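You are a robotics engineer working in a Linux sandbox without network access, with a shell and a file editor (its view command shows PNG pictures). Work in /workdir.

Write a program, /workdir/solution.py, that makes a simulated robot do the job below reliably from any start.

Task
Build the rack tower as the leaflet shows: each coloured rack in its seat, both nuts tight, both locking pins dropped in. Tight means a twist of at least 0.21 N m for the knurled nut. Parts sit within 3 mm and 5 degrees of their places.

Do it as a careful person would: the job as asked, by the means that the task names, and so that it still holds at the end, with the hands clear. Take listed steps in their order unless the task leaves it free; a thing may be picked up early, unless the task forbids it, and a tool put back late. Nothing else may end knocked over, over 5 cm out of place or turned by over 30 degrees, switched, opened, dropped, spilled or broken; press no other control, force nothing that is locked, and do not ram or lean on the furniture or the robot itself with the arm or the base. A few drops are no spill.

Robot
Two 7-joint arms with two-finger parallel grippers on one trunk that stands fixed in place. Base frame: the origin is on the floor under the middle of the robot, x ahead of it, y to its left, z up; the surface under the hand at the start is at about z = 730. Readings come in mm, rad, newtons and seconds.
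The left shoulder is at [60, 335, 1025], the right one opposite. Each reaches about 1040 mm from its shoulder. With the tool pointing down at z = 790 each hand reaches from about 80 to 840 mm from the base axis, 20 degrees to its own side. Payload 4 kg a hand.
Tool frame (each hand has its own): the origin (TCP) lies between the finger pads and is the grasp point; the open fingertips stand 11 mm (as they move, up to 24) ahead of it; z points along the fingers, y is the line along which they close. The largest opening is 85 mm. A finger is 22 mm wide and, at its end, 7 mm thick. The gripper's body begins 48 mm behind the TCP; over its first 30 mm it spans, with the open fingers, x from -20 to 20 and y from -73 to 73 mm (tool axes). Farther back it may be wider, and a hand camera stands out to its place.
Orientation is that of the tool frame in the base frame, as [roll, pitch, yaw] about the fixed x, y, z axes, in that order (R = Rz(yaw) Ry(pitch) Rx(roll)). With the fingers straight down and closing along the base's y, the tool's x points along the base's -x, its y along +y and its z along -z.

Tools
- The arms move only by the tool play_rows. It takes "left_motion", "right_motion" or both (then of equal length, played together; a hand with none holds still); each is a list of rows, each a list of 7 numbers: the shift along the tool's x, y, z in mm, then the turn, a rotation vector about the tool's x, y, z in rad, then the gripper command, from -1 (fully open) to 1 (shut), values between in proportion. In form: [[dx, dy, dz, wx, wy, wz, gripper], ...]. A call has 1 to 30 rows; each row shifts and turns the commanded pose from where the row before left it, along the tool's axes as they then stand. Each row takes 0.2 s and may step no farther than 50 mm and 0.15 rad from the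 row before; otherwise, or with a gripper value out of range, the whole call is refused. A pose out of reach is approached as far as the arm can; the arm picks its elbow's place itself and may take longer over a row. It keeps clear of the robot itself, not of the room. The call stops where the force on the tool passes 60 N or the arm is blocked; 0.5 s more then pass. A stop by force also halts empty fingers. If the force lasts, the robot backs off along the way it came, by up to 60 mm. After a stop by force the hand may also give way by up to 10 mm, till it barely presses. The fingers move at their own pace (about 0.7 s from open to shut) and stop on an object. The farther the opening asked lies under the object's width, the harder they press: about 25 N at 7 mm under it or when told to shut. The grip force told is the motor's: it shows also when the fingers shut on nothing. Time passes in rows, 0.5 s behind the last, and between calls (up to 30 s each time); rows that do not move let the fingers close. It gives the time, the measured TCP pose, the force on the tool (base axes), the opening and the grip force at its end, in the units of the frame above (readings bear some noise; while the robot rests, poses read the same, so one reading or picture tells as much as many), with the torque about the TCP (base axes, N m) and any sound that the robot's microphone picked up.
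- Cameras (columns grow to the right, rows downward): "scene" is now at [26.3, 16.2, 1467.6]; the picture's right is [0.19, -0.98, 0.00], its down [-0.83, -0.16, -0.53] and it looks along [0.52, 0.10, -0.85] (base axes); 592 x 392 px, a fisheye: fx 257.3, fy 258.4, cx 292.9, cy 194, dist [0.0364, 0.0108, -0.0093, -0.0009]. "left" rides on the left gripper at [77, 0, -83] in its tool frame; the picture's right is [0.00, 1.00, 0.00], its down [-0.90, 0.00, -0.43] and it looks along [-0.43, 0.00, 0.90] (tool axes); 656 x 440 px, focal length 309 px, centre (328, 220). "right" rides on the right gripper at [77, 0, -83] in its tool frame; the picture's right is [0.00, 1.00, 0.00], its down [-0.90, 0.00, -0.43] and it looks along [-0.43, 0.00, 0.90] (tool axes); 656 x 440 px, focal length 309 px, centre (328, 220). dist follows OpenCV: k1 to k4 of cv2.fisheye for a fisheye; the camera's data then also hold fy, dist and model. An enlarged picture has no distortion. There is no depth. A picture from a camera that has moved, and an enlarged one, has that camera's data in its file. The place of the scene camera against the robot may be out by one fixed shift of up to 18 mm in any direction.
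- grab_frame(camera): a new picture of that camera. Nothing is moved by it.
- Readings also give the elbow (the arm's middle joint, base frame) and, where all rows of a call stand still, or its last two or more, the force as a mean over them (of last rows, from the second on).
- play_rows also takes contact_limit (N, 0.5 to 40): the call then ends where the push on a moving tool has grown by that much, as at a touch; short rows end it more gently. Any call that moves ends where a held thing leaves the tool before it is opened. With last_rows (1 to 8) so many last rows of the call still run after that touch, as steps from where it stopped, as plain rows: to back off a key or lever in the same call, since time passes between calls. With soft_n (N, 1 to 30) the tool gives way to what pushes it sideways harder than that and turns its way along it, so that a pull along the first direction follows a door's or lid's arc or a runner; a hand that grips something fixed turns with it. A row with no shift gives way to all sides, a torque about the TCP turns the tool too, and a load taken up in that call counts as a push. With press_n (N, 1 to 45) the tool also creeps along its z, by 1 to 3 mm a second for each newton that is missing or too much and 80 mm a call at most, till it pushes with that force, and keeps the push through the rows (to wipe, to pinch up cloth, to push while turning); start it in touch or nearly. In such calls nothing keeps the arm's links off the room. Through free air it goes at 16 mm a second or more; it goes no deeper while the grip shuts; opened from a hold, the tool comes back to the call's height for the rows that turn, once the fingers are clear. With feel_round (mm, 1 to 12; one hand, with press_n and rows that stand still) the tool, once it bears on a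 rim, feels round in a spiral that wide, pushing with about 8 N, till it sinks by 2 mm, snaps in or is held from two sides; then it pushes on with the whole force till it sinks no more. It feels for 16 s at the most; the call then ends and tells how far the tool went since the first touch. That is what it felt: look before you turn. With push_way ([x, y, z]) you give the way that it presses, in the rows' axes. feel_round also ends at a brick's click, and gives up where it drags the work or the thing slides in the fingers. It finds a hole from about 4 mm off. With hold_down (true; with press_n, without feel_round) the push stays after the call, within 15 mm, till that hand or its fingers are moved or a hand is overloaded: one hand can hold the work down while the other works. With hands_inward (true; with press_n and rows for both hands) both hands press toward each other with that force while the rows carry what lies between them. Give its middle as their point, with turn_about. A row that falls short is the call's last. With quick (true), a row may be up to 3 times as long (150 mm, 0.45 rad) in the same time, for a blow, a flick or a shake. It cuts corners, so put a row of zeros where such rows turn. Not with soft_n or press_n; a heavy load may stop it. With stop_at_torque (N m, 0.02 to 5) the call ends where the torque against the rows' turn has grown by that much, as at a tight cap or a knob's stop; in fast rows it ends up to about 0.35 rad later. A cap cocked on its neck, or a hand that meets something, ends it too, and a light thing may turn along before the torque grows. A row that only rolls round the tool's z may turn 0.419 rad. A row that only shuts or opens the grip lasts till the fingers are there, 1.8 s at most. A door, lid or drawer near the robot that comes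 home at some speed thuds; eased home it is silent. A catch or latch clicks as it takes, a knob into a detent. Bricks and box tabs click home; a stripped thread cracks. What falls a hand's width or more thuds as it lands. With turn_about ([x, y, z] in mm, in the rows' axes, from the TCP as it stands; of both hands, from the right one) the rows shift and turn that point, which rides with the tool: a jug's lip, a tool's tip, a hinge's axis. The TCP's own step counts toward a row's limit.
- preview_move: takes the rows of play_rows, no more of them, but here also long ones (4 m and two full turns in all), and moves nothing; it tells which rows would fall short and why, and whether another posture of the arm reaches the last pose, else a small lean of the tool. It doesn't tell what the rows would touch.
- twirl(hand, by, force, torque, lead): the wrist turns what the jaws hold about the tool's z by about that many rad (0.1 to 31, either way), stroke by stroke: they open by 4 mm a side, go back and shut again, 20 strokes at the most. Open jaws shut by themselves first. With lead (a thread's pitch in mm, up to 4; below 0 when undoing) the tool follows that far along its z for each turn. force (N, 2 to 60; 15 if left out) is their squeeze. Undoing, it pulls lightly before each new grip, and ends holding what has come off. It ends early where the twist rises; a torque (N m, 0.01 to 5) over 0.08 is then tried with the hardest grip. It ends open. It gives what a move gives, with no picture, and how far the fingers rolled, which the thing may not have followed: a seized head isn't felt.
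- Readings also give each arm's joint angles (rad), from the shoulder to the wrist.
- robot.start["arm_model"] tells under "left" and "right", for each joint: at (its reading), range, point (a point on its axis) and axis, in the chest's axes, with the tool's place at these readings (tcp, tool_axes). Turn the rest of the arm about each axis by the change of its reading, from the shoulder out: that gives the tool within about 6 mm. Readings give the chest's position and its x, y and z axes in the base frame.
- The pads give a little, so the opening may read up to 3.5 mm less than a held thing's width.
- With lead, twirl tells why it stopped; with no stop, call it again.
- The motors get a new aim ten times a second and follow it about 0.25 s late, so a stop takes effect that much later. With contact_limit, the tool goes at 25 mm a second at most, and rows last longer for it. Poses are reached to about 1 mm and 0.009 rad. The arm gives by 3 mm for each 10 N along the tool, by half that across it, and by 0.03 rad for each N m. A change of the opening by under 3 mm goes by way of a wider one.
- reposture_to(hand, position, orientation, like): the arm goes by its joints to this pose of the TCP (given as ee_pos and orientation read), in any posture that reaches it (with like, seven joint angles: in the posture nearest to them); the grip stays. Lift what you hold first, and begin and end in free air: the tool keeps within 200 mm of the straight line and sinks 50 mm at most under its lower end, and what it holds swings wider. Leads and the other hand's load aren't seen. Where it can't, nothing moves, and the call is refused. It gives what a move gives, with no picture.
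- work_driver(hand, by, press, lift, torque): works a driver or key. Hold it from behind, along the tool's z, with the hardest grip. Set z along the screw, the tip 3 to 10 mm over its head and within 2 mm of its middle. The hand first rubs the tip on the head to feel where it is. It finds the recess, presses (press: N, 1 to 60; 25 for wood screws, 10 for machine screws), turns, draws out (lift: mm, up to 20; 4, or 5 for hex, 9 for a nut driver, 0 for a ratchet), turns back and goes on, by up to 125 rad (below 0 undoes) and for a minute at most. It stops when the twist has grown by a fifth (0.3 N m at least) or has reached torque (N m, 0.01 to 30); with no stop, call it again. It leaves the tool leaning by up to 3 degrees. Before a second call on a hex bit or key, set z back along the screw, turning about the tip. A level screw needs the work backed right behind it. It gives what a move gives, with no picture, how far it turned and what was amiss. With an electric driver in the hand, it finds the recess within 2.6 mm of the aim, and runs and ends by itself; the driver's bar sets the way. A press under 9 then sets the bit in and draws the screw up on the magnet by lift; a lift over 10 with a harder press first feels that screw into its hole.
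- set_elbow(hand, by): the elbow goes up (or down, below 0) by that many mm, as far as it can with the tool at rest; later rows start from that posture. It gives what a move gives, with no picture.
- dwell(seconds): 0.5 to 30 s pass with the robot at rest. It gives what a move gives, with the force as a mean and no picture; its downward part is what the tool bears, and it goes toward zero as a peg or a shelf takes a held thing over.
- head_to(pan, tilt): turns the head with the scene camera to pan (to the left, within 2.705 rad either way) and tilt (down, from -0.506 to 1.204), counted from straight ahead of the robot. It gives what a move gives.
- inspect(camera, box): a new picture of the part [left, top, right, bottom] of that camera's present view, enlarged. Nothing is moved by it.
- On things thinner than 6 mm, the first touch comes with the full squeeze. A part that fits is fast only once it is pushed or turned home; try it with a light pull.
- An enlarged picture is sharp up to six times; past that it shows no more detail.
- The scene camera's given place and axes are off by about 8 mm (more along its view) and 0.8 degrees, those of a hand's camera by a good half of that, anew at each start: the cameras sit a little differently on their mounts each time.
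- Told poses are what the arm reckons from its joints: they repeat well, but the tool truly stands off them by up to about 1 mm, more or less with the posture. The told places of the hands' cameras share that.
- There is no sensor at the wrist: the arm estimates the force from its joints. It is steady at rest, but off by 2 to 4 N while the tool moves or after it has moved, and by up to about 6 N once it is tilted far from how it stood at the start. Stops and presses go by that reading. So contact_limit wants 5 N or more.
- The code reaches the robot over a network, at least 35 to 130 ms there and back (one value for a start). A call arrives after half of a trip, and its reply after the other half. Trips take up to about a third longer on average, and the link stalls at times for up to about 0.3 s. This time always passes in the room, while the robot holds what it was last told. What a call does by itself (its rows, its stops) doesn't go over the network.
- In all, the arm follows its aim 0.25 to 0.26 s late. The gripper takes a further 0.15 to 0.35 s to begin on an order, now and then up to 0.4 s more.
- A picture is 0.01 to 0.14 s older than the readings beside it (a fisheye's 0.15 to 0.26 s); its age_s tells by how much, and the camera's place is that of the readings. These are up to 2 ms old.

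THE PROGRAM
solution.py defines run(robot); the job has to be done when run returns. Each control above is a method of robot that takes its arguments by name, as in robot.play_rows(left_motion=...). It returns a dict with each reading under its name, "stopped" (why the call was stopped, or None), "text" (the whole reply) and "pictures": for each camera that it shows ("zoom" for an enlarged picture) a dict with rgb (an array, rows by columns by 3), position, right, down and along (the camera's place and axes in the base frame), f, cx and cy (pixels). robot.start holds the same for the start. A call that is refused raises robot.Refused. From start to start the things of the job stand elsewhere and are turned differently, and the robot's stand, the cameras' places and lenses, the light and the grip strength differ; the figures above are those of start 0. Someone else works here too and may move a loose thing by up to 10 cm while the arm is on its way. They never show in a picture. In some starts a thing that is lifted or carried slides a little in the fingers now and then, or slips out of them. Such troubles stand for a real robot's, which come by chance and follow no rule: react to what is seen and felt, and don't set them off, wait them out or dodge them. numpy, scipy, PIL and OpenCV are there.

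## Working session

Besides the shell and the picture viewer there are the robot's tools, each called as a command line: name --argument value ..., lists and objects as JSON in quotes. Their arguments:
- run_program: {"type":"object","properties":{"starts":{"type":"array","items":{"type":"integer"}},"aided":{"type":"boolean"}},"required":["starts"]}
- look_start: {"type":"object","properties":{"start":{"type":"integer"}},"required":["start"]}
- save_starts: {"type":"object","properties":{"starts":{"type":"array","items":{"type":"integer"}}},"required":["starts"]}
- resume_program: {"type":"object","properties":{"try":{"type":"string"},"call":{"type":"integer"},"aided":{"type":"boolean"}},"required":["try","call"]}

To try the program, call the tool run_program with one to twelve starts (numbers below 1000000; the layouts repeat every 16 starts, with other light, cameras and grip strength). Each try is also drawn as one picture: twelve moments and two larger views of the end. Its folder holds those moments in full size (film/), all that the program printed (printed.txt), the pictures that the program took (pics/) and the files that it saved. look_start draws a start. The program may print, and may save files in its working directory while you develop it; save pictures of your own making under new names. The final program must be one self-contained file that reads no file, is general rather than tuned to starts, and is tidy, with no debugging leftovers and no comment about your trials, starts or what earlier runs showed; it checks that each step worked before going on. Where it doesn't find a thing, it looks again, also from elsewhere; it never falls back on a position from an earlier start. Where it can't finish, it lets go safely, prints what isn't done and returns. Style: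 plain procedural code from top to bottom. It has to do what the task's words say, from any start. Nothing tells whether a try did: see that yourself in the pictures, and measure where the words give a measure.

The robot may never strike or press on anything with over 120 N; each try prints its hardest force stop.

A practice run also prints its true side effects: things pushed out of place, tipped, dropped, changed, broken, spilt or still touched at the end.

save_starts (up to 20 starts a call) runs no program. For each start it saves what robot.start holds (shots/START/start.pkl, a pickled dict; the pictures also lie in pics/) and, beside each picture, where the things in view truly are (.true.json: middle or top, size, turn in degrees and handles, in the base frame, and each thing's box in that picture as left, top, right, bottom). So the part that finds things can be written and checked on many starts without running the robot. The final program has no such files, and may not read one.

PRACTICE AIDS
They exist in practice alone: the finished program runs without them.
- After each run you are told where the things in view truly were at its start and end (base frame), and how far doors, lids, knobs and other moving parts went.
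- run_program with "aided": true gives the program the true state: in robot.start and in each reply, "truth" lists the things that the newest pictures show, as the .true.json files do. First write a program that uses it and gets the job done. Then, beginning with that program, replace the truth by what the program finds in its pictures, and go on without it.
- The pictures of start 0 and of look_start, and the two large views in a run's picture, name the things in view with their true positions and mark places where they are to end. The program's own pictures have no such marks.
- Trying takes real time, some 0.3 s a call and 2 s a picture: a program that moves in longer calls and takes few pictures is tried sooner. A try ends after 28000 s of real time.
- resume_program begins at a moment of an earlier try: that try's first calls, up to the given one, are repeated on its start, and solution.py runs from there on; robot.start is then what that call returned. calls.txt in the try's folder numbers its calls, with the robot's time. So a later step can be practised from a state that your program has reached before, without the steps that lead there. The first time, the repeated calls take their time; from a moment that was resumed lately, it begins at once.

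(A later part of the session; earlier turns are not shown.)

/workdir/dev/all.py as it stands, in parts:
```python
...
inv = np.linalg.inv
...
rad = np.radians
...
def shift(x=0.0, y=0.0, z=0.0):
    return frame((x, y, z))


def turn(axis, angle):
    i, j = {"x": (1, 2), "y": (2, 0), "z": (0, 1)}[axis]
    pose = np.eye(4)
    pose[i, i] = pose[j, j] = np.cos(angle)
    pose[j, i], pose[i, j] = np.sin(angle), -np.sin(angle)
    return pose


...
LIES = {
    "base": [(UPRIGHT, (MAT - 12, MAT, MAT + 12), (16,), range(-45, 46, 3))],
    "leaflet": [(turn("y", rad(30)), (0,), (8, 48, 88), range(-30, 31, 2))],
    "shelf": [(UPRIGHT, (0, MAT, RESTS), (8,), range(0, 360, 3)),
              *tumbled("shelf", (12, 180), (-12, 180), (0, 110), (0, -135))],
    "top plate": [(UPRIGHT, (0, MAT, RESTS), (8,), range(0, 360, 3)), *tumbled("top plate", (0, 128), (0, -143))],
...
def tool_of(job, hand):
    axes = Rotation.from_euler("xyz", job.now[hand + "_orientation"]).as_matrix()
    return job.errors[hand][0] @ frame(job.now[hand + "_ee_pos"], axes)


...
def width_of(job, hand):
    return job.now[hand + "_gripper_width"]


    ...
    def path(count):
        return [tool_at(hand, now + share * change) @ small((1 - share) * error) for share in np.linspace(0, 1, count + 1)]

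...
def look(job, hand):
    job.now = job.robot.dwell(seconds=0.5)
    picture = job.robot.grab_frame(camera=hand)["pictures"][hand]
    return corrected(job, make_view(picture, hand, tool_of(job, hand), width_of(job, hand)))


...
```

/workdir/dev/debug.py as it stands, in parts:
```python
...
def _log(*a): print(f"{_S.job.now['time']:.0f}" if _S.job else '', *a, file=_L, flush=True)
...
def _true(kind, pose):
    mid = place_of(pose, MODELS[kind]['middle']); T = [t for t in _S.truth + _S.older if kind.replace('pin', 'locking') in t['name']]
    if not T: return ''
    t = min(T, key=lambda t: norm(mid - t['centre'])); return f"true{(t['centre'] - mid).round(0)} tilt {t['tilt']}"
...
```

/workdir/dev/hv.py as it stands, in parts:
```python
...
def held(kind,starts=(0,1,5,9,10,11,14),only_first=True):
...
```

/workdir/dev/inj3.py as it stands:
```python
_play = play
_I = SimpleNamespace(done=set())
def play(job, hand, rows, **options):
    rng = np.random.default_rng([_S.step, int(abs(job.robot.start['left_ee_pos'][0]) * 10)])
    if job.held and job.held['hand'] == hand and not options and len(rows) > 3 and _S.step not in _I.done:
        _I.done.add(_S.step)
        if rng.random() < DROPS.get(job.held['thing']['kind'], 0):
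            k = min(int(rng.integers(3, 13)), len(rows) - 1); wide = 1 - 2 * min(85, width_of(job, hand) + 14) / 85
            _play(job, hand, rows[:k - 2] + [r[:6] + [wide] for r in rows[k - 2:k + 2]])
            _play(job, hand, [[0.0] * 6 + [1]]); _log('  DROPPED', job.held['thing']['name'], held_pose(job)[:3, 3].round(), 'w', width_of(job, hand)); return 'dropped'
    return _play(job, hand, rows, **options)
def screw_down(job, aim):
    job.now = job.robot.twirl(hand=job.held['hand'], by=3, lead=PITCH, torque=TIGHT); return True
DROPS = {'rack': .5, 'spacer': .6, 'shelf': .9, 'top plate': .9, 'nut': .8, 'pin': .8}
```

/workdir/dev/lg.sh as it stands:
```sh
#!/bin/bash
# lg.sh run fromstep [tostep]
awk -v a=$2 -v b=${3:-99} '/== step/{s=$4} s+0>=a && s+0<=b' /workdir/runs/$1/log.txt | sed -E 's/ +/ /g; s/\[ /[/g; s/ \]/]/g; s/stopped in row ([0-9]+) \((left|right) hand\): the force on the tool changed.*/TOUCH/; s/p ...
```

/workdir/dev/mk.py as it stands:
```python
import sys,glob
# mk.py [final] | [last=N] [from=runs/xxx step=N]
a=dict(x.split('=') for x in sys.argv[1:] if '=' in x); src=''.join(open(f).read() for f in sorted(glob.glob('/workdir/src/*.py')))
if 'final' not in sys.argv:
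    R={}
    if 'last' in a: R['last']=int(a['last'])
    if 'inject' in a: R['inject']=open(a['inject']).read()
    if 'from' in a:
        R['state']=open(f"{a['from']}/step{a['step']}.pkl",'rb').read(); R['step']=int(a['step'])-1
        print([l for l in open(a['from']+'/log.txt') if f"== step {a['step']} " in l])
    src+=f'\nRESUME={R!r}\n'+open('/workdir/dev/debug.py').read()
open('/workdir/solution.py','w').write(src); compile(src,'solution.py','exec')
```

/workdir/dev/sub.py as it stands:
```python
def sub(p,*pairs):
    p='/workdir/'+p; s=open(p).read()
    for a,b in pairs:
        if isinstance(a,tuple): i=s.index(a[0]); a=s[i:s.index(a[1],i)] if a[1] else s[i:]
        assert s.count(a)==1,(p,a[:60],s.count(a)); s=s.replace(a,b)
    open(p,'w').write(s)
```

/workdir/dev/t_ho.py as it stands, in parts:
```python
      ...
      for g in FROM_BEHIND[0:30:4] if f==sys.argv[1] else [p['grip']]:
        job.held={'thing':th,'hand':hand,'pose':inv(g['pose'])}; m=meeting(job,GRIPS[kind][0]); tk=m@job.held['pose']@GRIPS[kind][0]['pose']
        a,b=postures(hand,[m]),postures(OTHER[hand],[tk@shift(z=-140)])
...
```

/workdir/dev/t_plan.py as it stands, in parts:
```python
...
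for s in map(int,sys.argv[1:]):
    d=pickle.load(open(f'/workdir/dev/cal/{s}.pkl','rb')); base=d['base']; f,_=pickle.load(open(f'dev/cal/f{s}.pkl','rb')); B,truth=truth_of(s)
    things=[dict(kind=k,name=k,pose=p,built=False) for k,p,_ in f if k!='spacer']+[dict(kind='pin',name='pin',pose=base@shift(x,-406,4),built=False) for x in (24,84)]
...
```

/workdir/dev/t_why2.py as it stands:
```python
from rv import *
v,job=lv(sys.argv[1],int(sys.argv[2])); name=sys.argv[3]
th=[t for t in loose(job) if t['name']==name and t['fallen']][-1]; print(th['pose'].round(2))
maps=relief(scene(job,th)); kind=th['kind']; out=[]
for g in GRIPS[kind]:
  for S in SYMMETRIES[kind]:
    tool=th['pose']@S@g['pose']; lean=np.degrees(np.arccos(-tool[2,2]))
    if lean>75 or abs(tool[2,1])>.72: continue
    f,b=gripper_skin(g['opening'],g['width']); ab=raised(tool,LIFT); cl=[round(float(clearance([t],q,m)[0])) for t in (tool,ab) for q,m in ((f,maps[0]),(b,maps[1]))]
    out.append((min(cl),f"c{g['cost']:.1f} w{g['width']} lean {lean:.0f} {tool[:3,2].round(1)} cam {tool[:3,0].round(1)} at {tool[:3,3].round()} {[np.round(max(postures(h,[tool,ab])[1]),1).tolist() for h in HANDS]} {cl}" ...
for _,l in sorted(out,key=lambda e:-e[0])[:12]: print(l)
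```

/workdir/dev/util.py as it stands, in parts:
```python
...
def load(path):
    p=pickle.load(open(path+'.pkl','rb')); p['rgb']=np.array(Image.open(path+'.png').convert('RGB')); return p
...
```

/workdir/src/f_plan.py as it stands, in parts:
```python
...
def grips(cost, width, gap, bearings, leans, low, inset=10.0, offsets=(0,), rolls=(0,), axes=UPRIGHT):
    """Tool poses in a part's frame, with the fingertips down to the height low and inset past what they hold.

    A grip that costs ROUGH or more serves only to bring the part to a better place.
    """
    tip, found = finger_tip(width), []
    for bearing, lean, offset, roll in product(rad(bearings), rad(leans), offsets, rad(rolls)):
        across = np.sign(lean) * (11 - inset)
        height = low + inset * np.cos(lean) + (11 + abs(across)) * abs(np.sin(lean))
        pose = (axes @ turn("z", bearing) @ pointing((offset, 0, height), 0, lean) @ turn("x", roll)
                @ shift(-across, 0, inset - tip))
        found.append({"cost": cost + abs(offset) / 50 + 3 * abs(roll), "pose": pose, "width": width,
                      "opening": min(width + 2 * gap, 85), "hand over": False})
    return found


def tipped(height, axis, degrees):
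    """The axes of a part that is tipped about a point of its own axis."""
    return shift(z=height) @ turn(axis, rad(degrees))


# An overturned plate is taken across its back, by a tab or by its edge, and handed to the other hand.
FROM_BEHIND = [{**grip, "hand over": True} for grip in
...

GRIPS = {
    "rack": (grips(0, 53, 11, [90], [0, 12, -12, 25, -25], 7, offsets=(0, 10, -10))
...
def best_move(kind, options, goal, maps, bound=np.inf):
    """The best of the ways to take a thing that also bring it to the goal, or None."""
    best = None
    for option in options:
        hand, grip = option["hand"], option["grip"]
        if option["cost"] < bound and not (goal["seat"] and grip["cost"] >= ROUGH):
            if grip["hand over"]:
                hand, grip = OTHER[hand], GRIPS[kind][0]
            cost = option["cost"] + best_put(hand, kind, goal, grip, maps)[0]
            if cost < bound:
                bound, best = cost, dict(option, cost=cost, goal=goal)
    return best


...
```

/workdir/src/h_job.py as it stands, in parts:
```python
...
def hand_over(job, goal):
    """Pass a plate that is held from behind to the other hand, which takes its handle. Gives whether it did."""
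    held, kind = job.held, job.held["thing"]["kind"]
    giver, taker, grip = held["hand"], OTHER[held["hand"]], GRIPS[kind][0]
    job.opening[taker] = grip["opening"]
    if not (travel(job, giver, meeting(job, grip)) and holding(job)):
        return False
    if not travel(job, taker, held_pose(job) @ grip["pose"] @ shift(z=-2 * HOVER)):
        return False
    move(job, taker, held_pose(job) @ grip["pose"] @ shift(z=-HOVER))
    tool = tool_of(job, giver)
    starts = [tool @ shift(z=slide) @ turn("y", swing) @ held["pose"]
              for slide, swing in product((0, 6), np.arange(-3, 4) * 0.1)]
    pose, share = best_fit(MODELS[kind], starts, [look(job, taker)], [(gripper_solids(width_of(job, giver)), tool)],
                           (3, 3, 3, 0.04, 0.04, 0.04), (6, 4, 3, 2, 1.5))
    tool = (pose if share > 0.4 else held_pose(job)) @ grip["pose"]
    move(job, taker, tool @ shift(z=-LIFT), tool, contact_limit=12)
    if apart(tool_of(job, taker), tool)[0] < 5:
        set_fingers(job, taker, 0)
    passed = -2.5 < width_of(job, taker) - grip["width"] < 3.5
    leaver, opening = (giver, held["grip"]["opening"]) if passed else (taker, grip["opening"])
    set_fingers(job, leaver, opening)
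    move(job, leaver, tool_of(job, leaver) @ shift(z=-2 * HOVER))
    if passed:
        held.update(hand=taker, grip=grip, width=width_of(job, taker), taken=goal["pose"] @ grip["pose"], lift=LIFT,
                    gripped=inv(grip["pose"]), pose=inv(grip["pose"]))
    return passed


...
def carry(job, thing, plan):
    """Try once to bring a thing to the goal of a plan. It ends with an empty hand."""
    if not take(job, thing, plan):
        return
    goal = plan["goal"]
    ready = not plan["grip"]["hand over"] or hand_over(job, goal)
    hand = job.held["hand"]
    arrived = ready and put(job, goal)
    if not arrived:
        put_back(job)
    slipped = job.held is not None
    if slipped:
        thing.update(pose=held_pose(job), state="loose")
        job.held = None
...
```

View /workdir/view/a.png

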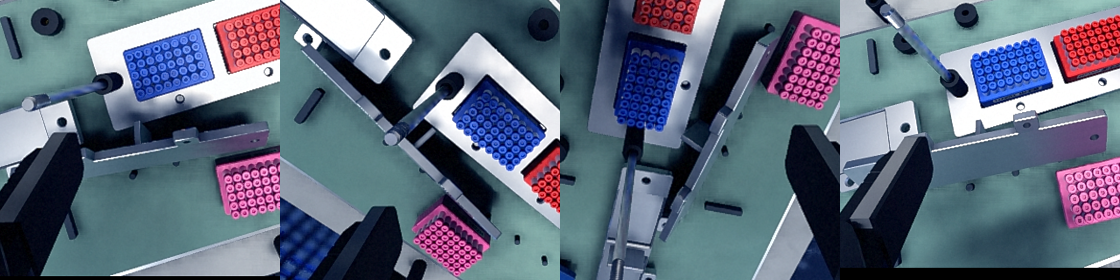

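```bash
cd /workdir; cat > /tmp/e9.py <<'E'
import sys; sys.path.insert(0,'/workdir/dev')
from sub import sub
sub('src/f_plan.py',
(''', 85), "hand over": False})''',''', 85)})'''),
(('''# An overturned plate is taken''','''GRIPS = {'''),
'''def from_behind(square_grips, rolls):
    """Grips on an overturned plate that is to be handed over; closing turns it square to the pads."""
    return [dict(grip, cost=grip["cost"] + 2 * abs(roll), squared=inv(grip["pose"]),
                 pose=grip["pose"] @ shift(z=14) @ turn("x", roll) @ shift(z=-14))
            for grip, roll in product(square_grips, rad(rolls))]


# Across the back, by a tab, or by the plain edge.
FROM_BEHIND = (
    from_behind(grips(3, 59, 8, [90, -90], [0, 20, -20], -8, offsets=(0, 20, -20), axes=tipped(4, "x", 180)), [0])
    + from_behind(grips(3, 8, 10, [90, -90], [0, 20, -20], 26, offsets=(50, -50), axes=tipped(4.5, "y", -90))
                  + grips(4, 8, 10, [90, -90], [0, 20, -20], 14, offsets=(36, -36), axes=tipped(4.5, "y", 90)),
                  [0, 20, -20, 38, -38]))

'''),
('''            if grip["hand over"]:''','''            if "squared" in grip:'''))
sub('src/h_job.py',
('''not plan["grip"]["hand over"] or''','''"squared" not in plan["grip"] or'''),
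('''    job.opening[taker] = grip["opening"]
''','''    held["pose"], job.opening[taker] = held["grip"]["squared"], grip["opening"]
'''))
E
python3 /tmp/e9.py;  python3 dev/t_why2.py 018_start105 9 shelf | sed -E 's/ +/ /g' | head -8; sed -i "s/for g in FROM_BEHIND.*/for g in [p['grip']]:/; s/inv(g\['pose'\])/g['squared']/" dev/t_ho.py; python3 dev/t_ho.py 014_start5_97 017_start105_62 017_start105_131 | sed -E 's/ +/ /g'
```

```text
[[ -0.52 0.1 0.85 584.24]
 [ 0. 0.99 -0.12 230.66]
 [ -0.85 -0.06 -0.52 773.76]
 [ 0. 0. 0. 1. ]]
c5.3 w8 lean 7 [ 0.1 -0.1 -1. ] cam [ 0.1 1. -0.1] at [611. 281. 813.] [0.0, inf] [49, 107, 84, 141]
c5.3 w8 lean 7 [ 0.1 -0.1 -1. ] cam [-0.1 -1. 0.1] at [611. 281. 813.] [0.0, inf] [49, 107, 84, 141]
c4.7 w8 lean 24 [-0.2 -0.4 -0.9] cam [-0.1 0.9 -0.3] at [617. 286. 815.] [0.0, inf] [45, 71, 79, 105]
c5.3 w8 lean 21 [ 0.1 -0.3 -0.9] cam [-0.1 0.9 -0.3] at [612. 286. 815.] [0.0, inf] [45, 101, 80, 136]
014_start5_97 [('left', 5.8, 8), ('left', 6.1, 8), ('left', 6.1, 8), ('left', 6.1, 8), ('left', 6.1, 8), ('left', 6.1, 8)]
 -> left 6.8 8 False [460. 31. 738.] -180.0 0.0 0.6s
 left 8 [ 430. -80. 1040.] [-0. -1. -0.] [ 0.3 -0. -1. ] [ 0.3 0.7 0. 2.1 1.3 -1.5 1.5] [0.3] [ 0.6 0.1 -0. 1.3 0.2 1.6 2.2] [0.] 13
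 right 8 [ 430. 80. 1040.] [ 0. 1. -0.] [ 0.3 -0. -1. ] [ 0.3 0.7 -0. 2.1 1.3 -1.5 -1.6] [0.3] [ 0.7 -0. -0. 1.4 0.2 1.6 -0.4] [0.] 13
017_start105_62 [('left', 3.1, 59), ('left', 3.1, 59), ('left', 3.1, 59), ('left', 3.1, 59), ('left', 3.3, 59), ('left', 3.3, 59)]
 -> right 4.5 59 False [540. 420. 746.] 0.0 0.0 0.5s
 left 59 [ 430. 0. 1040.] [-0. -1. -0.] [ 0. 0.9 -0.3] [ 0.1 0.7 0. 2.1 -1.6 1.6 -0.3] [0.5] [-0.3 0.4 -0. 1.9 -1.1 1.6 -2.4] [0.2] 27
 right 59 [ 430. 80. 1040.] [ 0. 1. -0.] [-0.1 -0.9 -0.3] [ 0.3 0.7 -0. 2.1 1.3 -1.5 2.6] [0.3] [-0.8 0.6 -0.5 1.7 -0.8 1.6 0.4] [0.3] 27
017_start105_131 [('left', 4.8, 8), ('left', 4.9, 8), ('left', 4.9, 8), ('left', 5.3, 8), ('left', 5.3, 8), ('left', 5.4, 8)]
 -> left 5.9 8 False [485. -70. 738.] -180.0 0.0 0.6s
 left 8 [ 430. -80. 1040.] [-0. -1. -0.] [ 0.3 0. -1. ] [ 0.3 0.7 0. 2.1 1.3 -1.5 -1.6] [0.3] [ 0.8 -0.1 0. 1.5 0.2 1.5 -2.4] [0.] 23
 right 8 [ 430. 80. 1040.] [ 0. 1. -0.] [ 0.3 -0. -1. ] [ 0.3 0.7 -0. 2.1 1.3 -1.5 1.5] [0.3] [ 0.6 0.1 0. 1.2 0.1 1.6 -2.2] [0.] 23
```

```bash
cd /workdir; wc -l runs/018_start105/calls.txt; sed -n '1,2p;294,304p' runs/018_start105/calls.txt | cut -c1-110
```

```text
334 runs/018_start105/calls.txt
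1 0.3 s preview_move
2 6.3 s play_rows
294 449.6 s dwell
295 449.6 s grab_frame
296 449.8 s preview_move
297 453.1 s play_rows
298 454.1 s dwell
299 454.1 s grab_frame
300 484.2 s preview_move
301 487.8 s play_rows
302 488.8 s dwell
303 488.9 s grab_frame
304 493.1 s play_rows
```

```bash
cd /workdir; cat > dev/mkstate.py <<'E'
import sys,pickle,os
# mkstate.py run view step : /tmp/st/stepN.pkl from the state at a view
run,n,step=sys.argv[1:4]; s=pickle.load(open(f'/workdir/runs/{run}/v{int(n):03}.pkl','rb'))['state']; s['failed']=[]; s['opening']=dict.fromkeys(s['opening'],85)
os.makedirs('/tmp/st',exist_ok=True); pickle.dump(s,open(f'/tmp/st/step{step}.pkl','wb')); open('/tmp/st/log.txt','w').write('')
E
python3 dev/mkstate.py 018_start105 9 5; python3 dev/mk.py from=/tmp/st step=5 last=5
```

```text
[]
```

resume_program --try "runs/018_start105" --call 299 --aided true

```text
start 105: the program ran to its end; ended at 584 s after 65 calls; force stops 0; side effects: none; picture: runs/019_start105/film.png
truly, at the start (base frame, mm): blue half rack middle [677.0, -186.0, 760.0], turned -5.0 degrees; tower spacer middle [434.0, 117.0, 751.0], turned -94.0 degrees; red half rack middle [640.0, -70.0, 760.0], turned -90.0 degrees; tower spacer middle [809.0, 317.0, 751.0], turned 167.0 degrees; tower shelf middle [531.0, 420.0, 763.0], turned -90.0 degrees; yellow half rack middle [457.0, -15.0, 760.0], turned 175.0 degrees; tower spacer middle [728.0, -88.0, 759.0], turned -121.0 degrees; green half rack middle [573.0, -242.0, 760.0], turned 51.0 degrees; tower spacer middle [469.0, -141.0, 759.0], turned -44.0 degrees; tower shelf middle [636.0, 420.0, 763.0], turned -90.0 degrees; white half rack middle [826.0, -152.0, 756.0], turned -77.0 degrees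; tower spacer middle [472.0, 256.0, 759.0], turned -52.0 degrees; pink half rack middle [530.0, 126.0, 760.0], turned 84.0 degrees; tower spacer middle [788.0, 112.0, 759.0], turned 82.0 degrees; tower top plate middle [832.0, 480.0, 761.0], turned 161.0 degrees; locking pin middle [693.0, -275.0, 831.0], turned -90.0 degrees
truly, at the end (base frame, mm): blue half rack middle [669.0, 180.0, 770.0], turned 90.0 degrees; tower spacer middle [434.0, 117.0, 751.0], turned -94.0 degrees; red half rack middle [671.0, 80.0, 770.0], turned -90.0 degrees; tower spacer middle [809.0, 317.0, 751.0], turned 167.0 degrees; tower shelf middle [661.0, 130.0, 813.0], turned -90.0 degrees; yellow half rack middle [456.0, -15.0, 760.0], turned 175.0 degrees; tower spacer middle [728.0, -88.0, 759.0], turned -122.0 degrees; green half rack middle [573.0, -242.0, 760.0], turned 51.0 degrees; tower shelf middle [660.0, 417.0, 763.0], turned -73.0 degrees; white half rack middle [826.0, -152.0, 756.0], turned -77.0 degrees; pink half rack middle [524.0, 126.0, 760.0], turned 85.0 degrees; tower spacer middle [816.0, 85.0, 740.0], turned -92.0 degrees; tower top plate middle [832.0, 480.0, 761.0], turned 161.0 degrees; locking pin middle [693.0, -275.0, 831.0], turned -90.0 degrees; locking pin middle [754.0, -274.0, 831.0], turned -90.0 degrees; knurled nut middle [769.0, 214.0, 747.0], turned 139.0 degrees
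Not done: spacer, spacer, yellow rack, green rack, shelf, spacer, spacer, white rack, pink rack, top plate, nut, nut, pin, pin
```

```bash
cd /workdir; W=220 dev/lg.sh 019_start105 5 | head -60
```

```text
454 == step 5 call 0 ('shelf', 'shelf', (0, 0, 58))
454 take shelf [584 231 774] right cost 6.4 lean [-80 -115 56] relay [540 420 746]
469 v1 track shelf [584 231 774] [0.1 -0.4 0.1 0 0.1 -0.1] sup 0.77 true[0 0 2] tilt 121
469 #7 c12 F [-1 0.5 0.9] w 28.1 
475 took True w 13.3
475 #11 play_rows {} F [-1.4 0.9 1.9] w 0.0 stopped in row 11 (right hand): the held thing left the tool; the commanded pose is now the measured one
478 travel right False [430 80 1040] [274.2 32.3 -60.6 -30.1 69.1 -76.4] [0.6 0.85 -0.07 0.89 0.16 0.87 0.84]
478 HAND OVER v1 False right [85.0, 0.0] true[-137 66 -169] tilt 121
478 PUT BACK, still held: True
490 STOCK v5 4 views 144s {} shelf[703 156 808]/7/0.76 true[0 0 0] tilt 7 spacer[861 31 770]/89/0.55 true[-70 81 -11] tilt 7
490 take shelf [703 165 790] left cost 0.7 lean [0 0 0] seat
533 v6 track shelf [703 165 790] [-0.2 0.5 0 0 -0.2 0.2] sup 0.71 true[0 -1 0] tilt 7
533 #35 c12 F [0.5 -0.2 -1.2] w 26.9 
538 took True w 5.9
543 v7 in_hand [0 0 -0.5 0.1 -0.1 -0.1] sup 0.69 1.0s true[-1 -1 0] tilt 0
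543 seat [0.12 0.22 0]
545 #43 c10 F [0.1 -0.2 -3.6] w 5.9 TOUCH
548 #44 play_rows {'press_n': 12, 'feel_round': 4, 'push_way': [-0.003999989333341866, -0.00859247911199733, 0.9999550836852839]} F [0.3 -0.3 -3.9] w 5.9 
548 TEXT left joints allow a turn about the tool's z of: [3.665, -3.142]
560 #45 c10 F [-0.8 -0.7 0.8] w 5.9 
562 left 0.3 off [0.1 0.1 0.4 0 -0.2 0]
577 BOARD [0 0 0 0 0 0]
579 v11 seat check False [0.3 -0.5 0 0 0 -0.1] sup 0.84 true[0 0 -1] tilt 0
584 END cpu 152 calls 65 views 11
```

View /workdir/runs/019_start105/film.png

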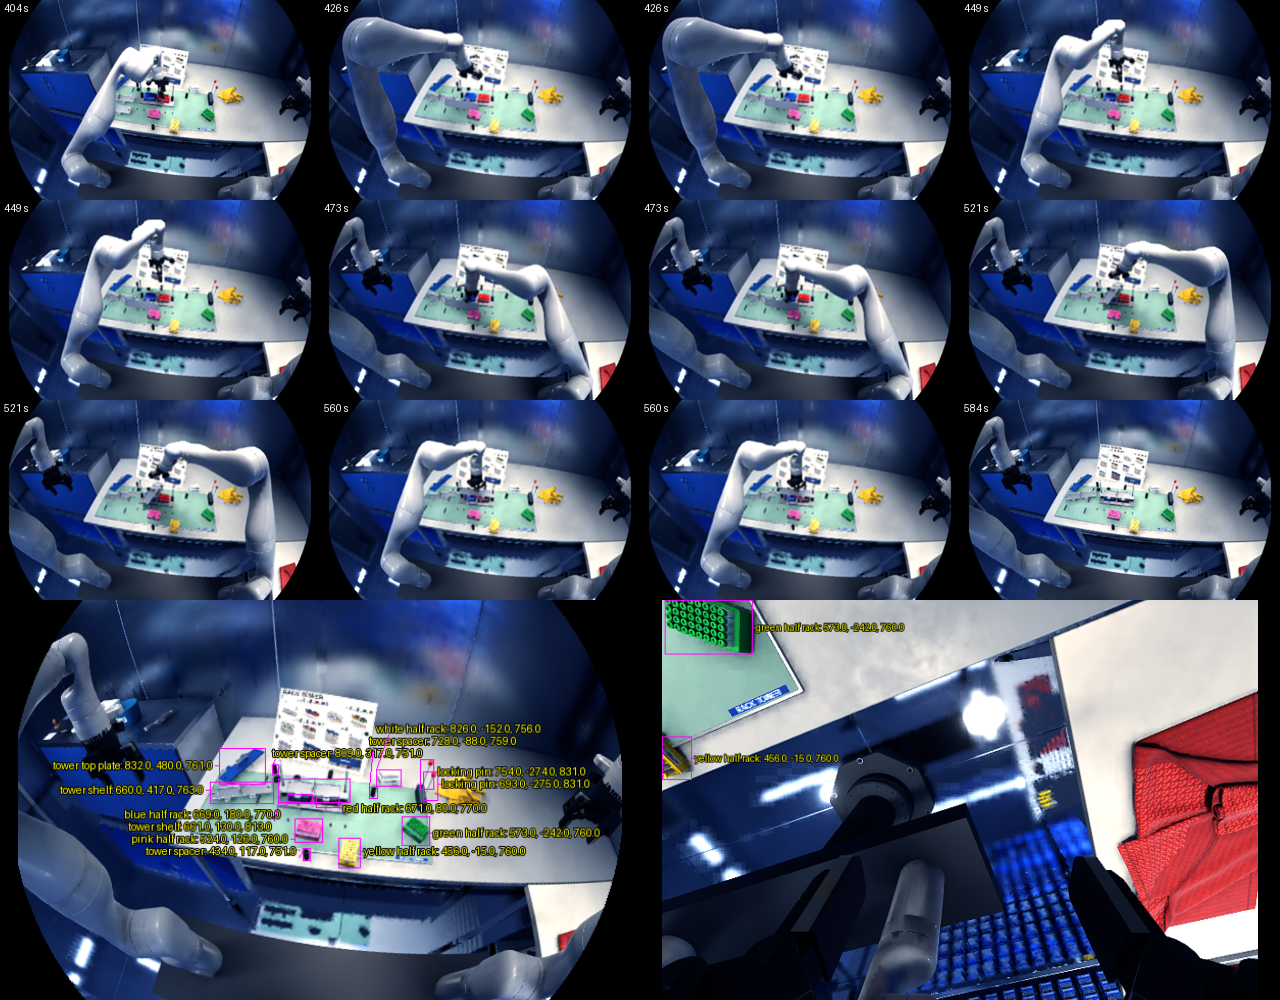

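```bash
cd /workdir; cat > /tmp/e10.py <<'E'
import sys; sys.path.insert(0,'/workdir/dev')
from sub import sub
sub('src/f_plan.py',
(('''# Across the back, by a tab''','''GRIPS = {'''),
'''# Across the back, or by a long edge beside the handle.
FROM_BEHIND = (
    from_behind(grips(3, 59, 8, [90, -90], [0, 20, -20], -8, offsets=(0, 20, -20), axes=tipped(4, "x", 180)), [0])
    + from_behind([grip for axes in (tipped(4.5, "y", 90), tipped(4.5, "y", -90))
                   for grip in grips(3.5, 8, 10, [90, -90], [0, 10, -10], 14, offsets=(23, -23), axes=axes)],
                  [0, 20, -20, 35, -35]))

'''))
E
python3 /tmp/e10.py; python3 dev/t_ho.py 014_start5_97 017_start105_131 | sed -E 's/ +/ /g';  python3 dev/t_why2.py 018_start105 9 shelf | sed -E 's/ +/ /g' | sed -n 5,10p; cat > dev/inj4.py <<'E'
_ho = hand_over
def hand_over(job, goal):
    h = job.held['hand']; look(job, h); _log(f'after lift v{_S.n} w', width_of(job, h), job.now[h + '_wrist_force'], job.now[h + '_moment'], _true(job.held['thing']['kind'], tool_of(job, h) @ job.held['grip']['squared'])); return _ho(job, goal)
E
python3 dev/mk.py from=/tmp/st step=5 last=5 inject=dev/inj4.py
```

```text
014_start5_97 [('left', 5.2, 8), ('left', 5.2, 8), ('left', 5.2, 8), ('left', 5.2, 8), ('left', 5.2, 8), ('left', 5.2, 8)]
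 -> left 6.2 8 False [460. 31. 738.] -180.0 0.0 0.8s
 left 8 [ 430. -80. 1040.] [-0. -1. -0.] [ 0.3 -0. -1. ] [ 0.3 0.7 0. 2.1 1.3 -1.5 1.5] [0.3] [ 0.7 0.1 -0. 1.3 0.2 1.6 2.5] [0.] 1
 right 8 [ 430. 80. 1040.] [ 0. 1. -0.] [ 0.3 -0. -1. ] [ 0.3 0.7 -0. 2.1 1.3 -1.5 -1.6] [0.3] [ 0.8 0. 0. 1.4 0.2 1.6 -0.8] [0.] 1
017_start105_131 [('left', 4.8, 8), ('left', 5.2, 8), ('left', 5.2, 8), ('left', 5.2, 8), ('left', 5.2, 8), ('left', 5.2, 8)]
 -> left 5.9 8 False [485. -70. 738.] -180.0 0.0 0.9s
 left 8 [ 430. -80. 1040.] [-0. -1. -0.] [ 0.3 0. -1. ] [ 0.3 0.7 0. 2.1 1.3 -1.5 -1.6] [0.3] [ 0.8 0. -0. 1.4 0.2 1.6 -2.1] [0.] 6
 right 8 [ 430. 80. 1040.] [ 0. 1. -0.] [ 0.3 -0. -1. ] [ 0.3 0.7 -0. 2.1 1.3 -1.5 1.5] [0.3] [ 0.7 0.1 0. 1.3 0.2 1.6 -2.4] [0.] 6
c5.2 w8 lean 6 [ 0.1 0.1 -1. ] cam [0.2 1. 0.1] at [598. 205. 809.] [0.0, inf] [32, 103, 68, 139]
c5.2 w8 lean 6 [ 0.1 0.1 -1. ] cam [-0.2 -1. -0.1] at [598. 205. 809.] [0.0, inf] [32, 103, 68, 139]
c5.2 w8 lean 5 [ 0.1 -0.1 -1. ] cam [ 0.1 1. -0.1] at [598. 208. 807.] [0.0, inf] [31, 102, 66, 137]
c5.2 w8 lean 12 [ 0. -0.2 -1. ] cam [ 0. 1. -0.2] at [599. 211. 809.] [0.0, inf] [31, 100, 66, 135]
c5.2 w8 lean 5 [ 0.1 -0.1 -1. ] cam [-0.1 -1. 0.1] at [598. 208. 807.] [0.0, inf] [31, 102, 66, 137]
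c5.2 w8 lean 12 [ 0. -0.2 -1. ] cam [-0. -1. 0.2] at [599. 211. 809.] [0.0, inf] [31, 100, 66, 135]
[]
```

resume_program --try "runs/018_start105" --call 299 --aided true

```text
start 105: the program ran to its end; ended at 545 s after 53 calls; force stops 0; side effects: none; picture: runs/020_start105/film.png
truly, at the start (base frame, mm): blue half rack middle [677.0, -186.0, 760.0], turned -5.0 degrees; tower spacer middle [434.0, 117.0, 751.0], turned -94.0 degrees; red half rack middle [640.0, -70.0, 760.0], turned -90.0 degrees; tower spacer middle [809.0, 317.0, 751.0], turned 167.0 degrees; tower shelf middle [531.0, 420.0, 763.0], turned -90.0 degrees; yellow half rack middle [457.0, -15.0, 760.0], turned 175.0 degrees; tower spacer middle [728.0, -88.0, 759.0], turned -121.0 degrees; green half rack middle [573.0, -242.0, 760.0], turned 51.0 degrees; tower spacer middle [469.0, -141.0, 759.0], turned -44.0 degrees; tower shelf middle [636.0, 420.0, 763.0], turned -90.0 degrees; white half rack middle [826.0, -152.0, 756.0], turned -77.0 degrees; tower spacer middle [472.0, 256.0, 759.0], turned -52.0 degrees; pink half rack middle [530.0, 126.0, 760.0], turned 84.0 degrees; tower spacer middle [788.0, 112.0, 759.0], turned 82.0 degrees; tower top plate middle [832.0, 480.0, 761.0], turned 161.0 degrees; locking pin middle [693.0, -275.0, 831.0], turned -90.0 degrees
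truly, at the end (base frame, mm): blue half rack middle [670.0, 179.0, 770.0], turned 90.0 degrees; tower spacer middle [434.0, 117.0, 751.0], turned -94.0 degrees; red half rack middle [669.0, 81.0, 770.0], turned -90.0 degrees; tower spacer middle [809.0, 317.0, 751.0], turned 167.0 degrees; tower shelf middle [654.0, -126.0, 755.0], turned -45.0 degrees; yellow half rack middle [457.0, -15.0, 760.0], turned 175.0 degrees; tower spacer middle [728.0, -88.0, 759.0], turned -121.0 degrees; green half rack middle [573.0, -242.0, 760.0], turned 51.0 degrees; tower shelf middle [662.0, 130.0, 813.0], turned -90.0 degrees; white half rack middle [826.0, -152.0, 756.0], turned -77.0 degrees; pink half rack middle [524.0, 126.0, 760.0], turned 85.0 degrees; tower spacer middle [788.0, 112.0, 759.0], turned 82.0 degrees; tower top plate middle [832.0, 480.0, 761.0], turned 161.0 degrees; locking pin middle [693.0, -275.0, 831.0], turned -90.0 degrees; locking pin middle [754.0, -274.0, 831.0], turned -90.0 degrees; knurled nut middle [769.0, 214.0, 747.0], turned 139.0 degrees
Not done: spacer, spacer, yellow rack, green rack, shelf, spacer, spacer, white rack, pink rack, top plate, nut, nut, pin, pin
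```

```bash
cd /workdir; W=220 dev/lg.sh 020_start105 5 | head -40; python3 - <<'E'
from PIL import Image
W=Image.new('RGB',(1200,402))
for i,n in enumerate((2,3)): W.paste(Image.open(f'/workdir/runs/020_start105/v{n:03}.png').resize((600,402)),(600*i,0))
W.save('/workdir/view/a.png')
E
```

```text
454 == step 5 call 0 ('shelf', 'shelf', (0, 0, 58))
454 take shelf [584 231 774] left cost 7.0 lean [-77 -92 65] relay [660 -120 738]
464 v1 track shelf [584 231 774] [-0.3 0.5 0.1 -0.1 0.1 0] sup 0.69 true[0 -1 2] tilt 121
464 #5 c12 F [-0.4 -1 0.3] w 28.1 
469 took True w 9.0
470 after lift v2 w 9.0 [0.0, -1.3, -2.9] [0.18, -0.13, 0.02] true[1 -2 5] tilt 101
482 #17 c12 F [-0.4 2.4 1.2] w 27.3 
491 HAND OVER v3 True right [28.5, 5.9] true[0 0 0] tilt 15
501 v4 in_hand [0.3 0 -0.6 0.1 -0.4 0] sup 0.70 1.0s true[0 0 -1] tilt 1
503 #28 c10 F [1.7 2.5 2.7] w 5.9 
505 left -0.1 off [-0.1 0.3 -0.1 0.2 -0.2 -0.1]
508 take shelf [645 420 746] left cost 0.0 lean [0 0 0] seat
518 v5 track shelf [645 420 746] [0.1 -0.2 0 0 0 0] sup 0.78 true[0 0 0] tilt 0
518 #37 c12 F [-0.4 -0.1 -1.1] w 27.3 
524 took True w 5.9
528 v6 in_hand [0.1 0 -0.8 0 0 -0.1] sup 0.71 1.1s true[0 -1 -1] tilt 0
528 seat [0.21 0.25 0]
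530 #45 c10 F [-0.6 -0.1 -0.1] w 5.9 
536 left 0.4 off [0.8 0.5 0.4 0.1 -0.1 0.2]
540 v7 seat check False [1.3 0.7 0 0 0 -0.1] sup 0.82 true[1 0 -1] tilt 0
545 END cpu 10 calls 53 views 7
```

View /workdir/view/a.png

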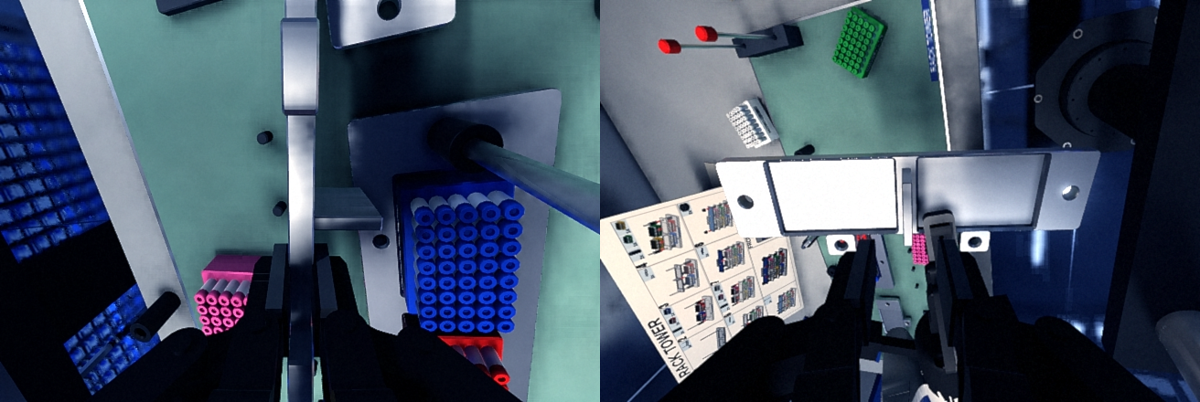

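```bash
cd /workdir; sed -i 's/offsets=(23, -23)/offsets=(26, -26)/' src/f_plan.py
python3 dev/mk.py inject=dev/inj3.py
```

```text
(no output)
```

run_program --starts '[117,119,124,127]' --aided true

```text
start 117: the program ran to its end; ended at 1574 s after 973 calls; force stops 0; side effects: none; picture: runs/021_start117/film.png
truly, at the start (base frame, mm): blue half rack middle [768.0, -257.0, 757.0], turned 109.0 degrees; tower spacer middle [557.0, -116.0, 759.0], turned -116.0 degrees; red half rack middle [632.0, -271.0, 760.0], turned -179.0 degrees; tower spacer middle [761.0, 88.0, 751.0], turned -2.0 degrees; tower shelf middle [481.0, 370.0, 763.0], turned -90.0 degrees; yellow half rack middle [696.0, -145.0, 760.0], turned -126.0 degrees; tower spacer middle [700.0, -38.0, 759.0], turned -43.0 degrees; green half rack middle [388.0, -113.0, 757.0], turned 69.0 degrees; tower spacer middle [370.0, 191.0, 751.0], turned -151.0 degrees; tower shelf middle [586.0, 370.0, 763.0], turned -90.0 degrees; white half rack middle [490.0, -265.0, 760.0], turned -49.0 degrees; tower spacer middle [717.0, 44.0, 759.0], turned -106.0 degrees; pink half rack middle [495.0, -120.0, 760.0], turned -90.0 degrees; tower spacer middle [385.0, -34.0, 751.0], turned -31.0 degrees; tower top plate middle [691.0, 370.0, 766.0], turned -90.0 degrees; locking pin middle [644.0, -326.0, 831.0], turned -90.0 degrees
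truly, at the end (base frame, mm): blue half rack middle [621.0, 130.0, 770.0], turned -90.0 degrees; tower spacer middle [620.0, 192.0, 877.0], turned -71.0 degrees; red half rack middle [621.0, 30.0, 770.0], turned 90.0 degrees; tower shelf middle [610.0, 80.0, 864.0], turned -90.0 degrees; yellow half rack middle [621.0, 129.0, 821.0], turned -90.0 degrees; tower spacer middle [620.0, -32.0, 877.0], turned 125.0 degrees; green half rack middle [620.0, 31.0, 821.0], turned 90.0 degrees; tower shelf middle [612.0, 80.0, 813.0], turned -90.0 degrees; white half rack middle [434.0, 83.0, 778.0], turned -125.0 degrees; pink half rack middle [495.0, -120.0, 760.0], turned -90.0 degrees; tower spacer middle [621.0, 192.0, 826.0], turned -106.0 degrees; tower top plate middle [691.0, 370.0, 766.0], turned -90.0 degrees; locking pin middle [644.0, -326.0, 831.0], turned -90.0 degrees; locking pin middle [704.0, -326.0, 831.0], turned -90.0 degrees; knurled nut middle [389.0, 37.0, 744.0], turned -87.0 degrees; knurled nut middle [557.0, -183.0, 747.0], turned -60.0 degrees
Not done: white rack, pink rack, top plate, nut, nut, pin, pin

start 119: the program ran to its end; ended at 1515 s after 861 calls; force stops 0; side effects: none; picture: runs/021_start119/film.png
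truly, at the start (base frame, mm): blue half rack middle [528.0, -355.0, 758.0], turned 6.0 degrees; tower spacer middle [382.0, -69.0, 751.0], turned -41.0 degrees; red half rack middle [726.0, 77.0, 760.0], turned -87.0 degrees; tower spacer middle [579.0, -119.0, 759.0], turned 24.0 degrees; tower shelf middle [481.0, 370.0, 763.0], turned -90.0 degrees; yellow half rack middle [833.0, -227.0, 752.0], turned -170.0 degrees; tower spacer middle [691.0, -130.0, 759.0], turned 132.0 degrees; green half rack middle [452.0, -232.0, 760.0], turned -55.0 degrees; tower spacer middle [780.0, 160.0, 740.0], turned 98.0 degrees; tower shelf middle [586.0, 370.0, 763.0], turned -90.0 degrees; white half rack middle [650.0, -225.0, 760.0], turned 33.0 degrees; tower spacer middle [511.0, 175.0, 759.0], turned -51.0 degrees; pink half rack middle [471.0, -72.0, 760.0], turned 14.0 degrees; tower spacer middle [468.0, 176.0, 759.0], turned 160.0 degrees; tower top plate middle [754.0, 443.0, 756.0], turned -98.0 degrees; locking pin middle [644.0, -326.0, 831.0], turned -90.0 degrees
truly, at the end (base frame, mm): blue half rack middle [620.0, 131.0, 770.0], turned 90.0 degrees; tower spacer middle [620.0, 192.0, 826.0], turned -26.0 degrees; red half rack middle [620.0, 30.0, 770.0], turned -90.0 degrees; tower spacer middle [579.0, -119.0, 759.0], turned 24.0 degrees; tower shelf middle [540.0, 167.0, 779.0], turned -104.0 degrees; yellow half rack middle [620.0, 130.0, 821.0], turned -90.0 degrees; tower spacer middle [620.0, -32.0, 826.0], turned 133.0 degrees; green half rack middle [620.0, 30.0, 821.0], turned -90.0 degrees; tower spacer middle [780.0, 160.0, 740.0], turned 98.0 degrees; tower shelf middle [612.0, 81.0, 813.0], turned -90.0 degrees; white half rack middle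 [650.0, -225.0, 760.0], turned 33.0 degrees; pink half rack middle [471.0, -72.0, 760.0], turned 14.0 degrees; tower spacer middle [620.0, 193.0, 775.0], turned 171.0 degrees; tower top plate middle [754.0, 443.0, 756.0], turned -98.0 degrees; locking pin middle [644.0, -326.0, 831.0], turned -90.0 degrees; locking pin middle [704.0, -326.0, 831.0], turned -90.0 degrees
Not done: shelf, spacer, spacer, white rack, pink rack, top plate, nut, nut, pin, pin

start 124: the program ran to its end; ended at 2053 s after 1366 calls; force stops 0; side effects: tower rack blue was dropped, not set down; tower shelf was dropped, not set down; tower rack red was dropped, not set down; tower rack pink was dropped, not set down; tower top was dropped, not set down; picture: runs/021_start124/film.png
truly, at the start (base frame, mm): blue half rack middle [720.0, -351.0, 757.0], turned -49.0 degrees; tower spacer middle [361.0, -100.0, 759.0], turned -144.0 degrees; red half rack middle [352.0, -190.0, 759.0], turned -142.0 degrees; tower spacer middle [685.0, -52.0, 759.0], turned -117.0 degrees; tower shelf middle [431.0, 270.0, 763.0], turned -90.0 degrees; yellow half rack middle [622.0, -215.0, 760.0], turned 103.0 degrees; tower spacer middle [340.0, 16.0, 751.0], turned 21.0 degrees; green half rack middle [524.0, -344.0, 760.0], turned 109.0 degrees; tower spacer middle [325.0, -28.0, 740.0], turned 96.0 degrees; tower shelf middle [536.0, 270.0, 763.0], turned -90.0 degrees; white half rack middle [422.0, -434.0, 760.0], turned 33.0 degrees; tower spacer middle [328.0, 128.0, 751.0], turned 8.0 degrees; pink half rack middle [364.0, -295.0, 760.0], turned -94.0 degrees; tower spacer middle [482.0, 43.0, 759.0], turned 173.0 degrees; tower top plate middle [658.0, 306.0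, 766.0], turned 95.0 degrees; locking pin middle [594.0, -426.0, 831.0], turned -90.0 degrees
truly, at the end (base frame, mm): blue half rack middle [571.0, 29.0, 770.0], turned 90.0 degrees; red half rack middle [570.0, -69.0, 770.0], turned -90.0 degrees; tower shelf middle [561.0, -19.0, 813.0], turned -90.0 degrees; yellow half rack middle [570.0, 30.0, 821.0], turned 90.0 degrees; green half rack middle [570.0, -69.0, 821.0], turned 90.0 degrees; tower shelf middle [562.0, -19.0, 864.0], turned -90.0 degrees; white half rack middle [571.0, 31.0, 872.0], turned 90.0 degrees; pink half rack middle [571.0, -69.0, 872.0], turned -90.0 degrees; tower top plate middle [561.0, -19.0, 918.0], turned -90.0 degrees; locking pin middle [594.0, -426.0, 831.0], turned -90.0 degrees; locking pin middle [654.0, -426.0, 831.0], turned -90.0 degrees; knurled nut middle [570.0, 92.0, 922.0], turned -169.0 degrees
Not done: nut, pin, pin

start 127: the program ran to its end; ended at 2380 s after 1516 calls; force stops 0; side effects: tower shelf was dropped, not set down; tower top was dropped, not set down; tower shelf was dropped, not set down; tower rack red was dropped, not set down; picture: runs/021_start127/film.png
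truly, at the start (base frame, mm): blue half rack middle [554.0, -133.0, 760.0], turned 28.0 degrees; tower spacer middle [720.0, 445.0, 751.0], turned 77.0 degrees; red half rack middle [680.0, 89.0, 760.0], turned -81.0 degrees; tower spacer middle [328.0, 399.0, 751.0], turned -105.0 degrees; tower shelf middle [418.0, 433.0, 763.0], turned -87.0 degrees; yellow half rack middle [574.0, -9.0, 760.0], turned 157.0 degrees; tower spacer middle [723.0, -27.0, 740.0], turned 98.0 degrees; green half rack middle [393.0, -32.0, 760.0], turned -116.0 degrees; tower spacer middle [390.0, 82.0, 759.0], turned -97.0 degrees; tower shelf middle [536.0, 470.0, 763.0], turned -90.0 degrees; white half rack middle [673.0, -141.0, 760.0], turned -36.0 degrees; tower spacer middle [425.0, 225.0, 759.0], turned -140.0 degrees; pink half rack middle [453.0, -240.0, 760.0], turned -104.0 degrees; tower spacer middle [339.0, 112.0, 751.0], turned -1.0 degrees; tower top plate middle [641.0, 470.0, 766.0], turned -90.0 degrees; locking pin middle [594.0, -226.0, 831.0], turned -90.0 degrees
truly, at the end (base frame, mm): blue half rack middle [569.0, 230.0, 770.0], turned 90.0 degrees; red half rack middle [570.0, 130.0, 770.0], turned 90.0 degrees; tower shelf middle [560.0, 180.0, 864.0], turned -90.0 degrees; yellow half rack middle [569.0, 230.0, 821.0], turned 90.0 degrees; green half rack middle [571.0, 131.0, 821.0], turned -90.0 degrees; tower spacer middle [570.0, 68.0, 775.0], turned -124.0 degrees; tower shelf middle [561.0, 181.0, 813.0], turned -90.0 degrees; white half rack middle [570.0, 230.0, 872.0], turned 90.0 degrees; pink half rack middle [569.0, 130.0, 872.0], turned -90.0 degrees; tower top plate middle [560.0, 180.0, 918.0], turned -90.0 degrees; locking pin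 middle [531.0, 231.0, 835.0], turned 138.0 degrees; locking pin middle [532.0, 130.0, 835.0], turned -123.0 degrees; knurled nut middle [570.0, 292.0, 922.0], turned 158.0 degrees; knurled nut middle [570.0, 68.0, 922.0], turned 173.0 degrees
The tower is built.
```

```bash
cd /workdir; for s in 117 119 124 127; do echo "$s drops: $(grep -c DROPPED runs/021_start$s/log.txt) handovers: $(grep 'HAND OVER' runs/021_start$s/log.txt | cut -c1-100 | tr '\n' ';') $(tail -1 runs/021_start$s/log.txt)"; done; F='travel|in_hand|seat \[|c1[02] F|TEXT|LINE UP|BOARD|play_rows'; W=170 dev/lg.sh 021_start117 13 | grep -Ev "$F" | head -50
```

```text
117 drops: 7 handovers:  1574 END cpu 541 calls 973 views 200
119 drops: 5 handovers: 670 HAND OVER v77 True right [75.3, 6.0] true[0. 1. 1.] tilt 90; 1514 END cpu 1482 calls 861 views 174
124 drops: 14 handovers:  2053 END cpu 393 calls 1366 views 273
127 drops: 14 handovers: 1238 HAND OVER v152 True left [6.1, 75.6] true[-1. -5.  0.] tilt 72; 2380 END cpu 1132 calls 1516 views 293
1083 == step 13 call 679 ('rack', 'white rack', (0, 50, 114))
1083 take white rack [490 -265 738] left cost 0.0 lean [9 -9 90] seat
1097 v137 track white rack [490 -265 738] [0.3 0.6 0 0 0 -0.1] sup 0.84 true[0 -1 1] tilt 0
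1103 took True w 52.8
1108 DROPPED white rack [574 -124 886] w 0.0
1108 PUT BACK, still held: True
1141 STOCK v144 4 views 25s {} white rack[568 -126 762]/94/0.73 true[0 1 2] tilt 90
1141 take white rack [577 -146 763] right cost 8.5 lean [67 96 75] relay [482 106 779]
1179 v145 track white rack [577 -146 763] [-2.3 -0.5 -0.1 0.2 0.1 0.2] sup 0.43 true[2 1 2] tilt 90
1185 took True w 47.1
1198 left -2.5 off [0.3 -0.1 -2.6 -0.3 0.3 0.2]
1200 take white rack [482 106 779] right cost 1.3 lean [-20 20 88] seat
1210 v147 track white rack [482 106 779] [-0.1 -1.8 0 0 0 -1.4] sup 0.41 true[-2 -2 0] tilt 90
1230 STOCK v151 4 views 2s {'rack': 1}
1230 took False w 84.7
1286 STOCK v163 12 views 4s {'rack': 1}
1286 STOCK v163 12 views 40s {} white rack[562 62 767]/69/0.56 true[59 -32 3] tilt 0
1286 FREE UP white rack False
1338 STOCK v167 4 views 4s {'rack': 1}
1391 STOCK v179 12 views 4s {'rack': 1}
1391 STOCK v179 12 views 49s {} white rack[687 10 780]/69/0.52 true[-66 20 -10] tilt 0
1391 FREE UP white rack False
1444 STOCK v183 4 views 2s {'rack': 1}
1489 STOCK v195 12 views 3s {'rack': 1}
1489 STOCK v195 12 views 37s {} white rack[617 226 866]/94/0.73 true[4 -97 -45] tilt 0
1489 take white rack [618 248 867] left cost 6.2 lean [101 -101 42] relay [460 9 779]
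1527 v196 track white rack [618 248 867] [-2.8 -2.5 -0.1 -0.2 0 0.1] sup 0.29 true[7 -95 -45] tilt 0
1547 STOCK v200 4 views 22s {'rack': 1}
1547 took False w 85.1
1574 END cpu 541 calls 973 views 200
```

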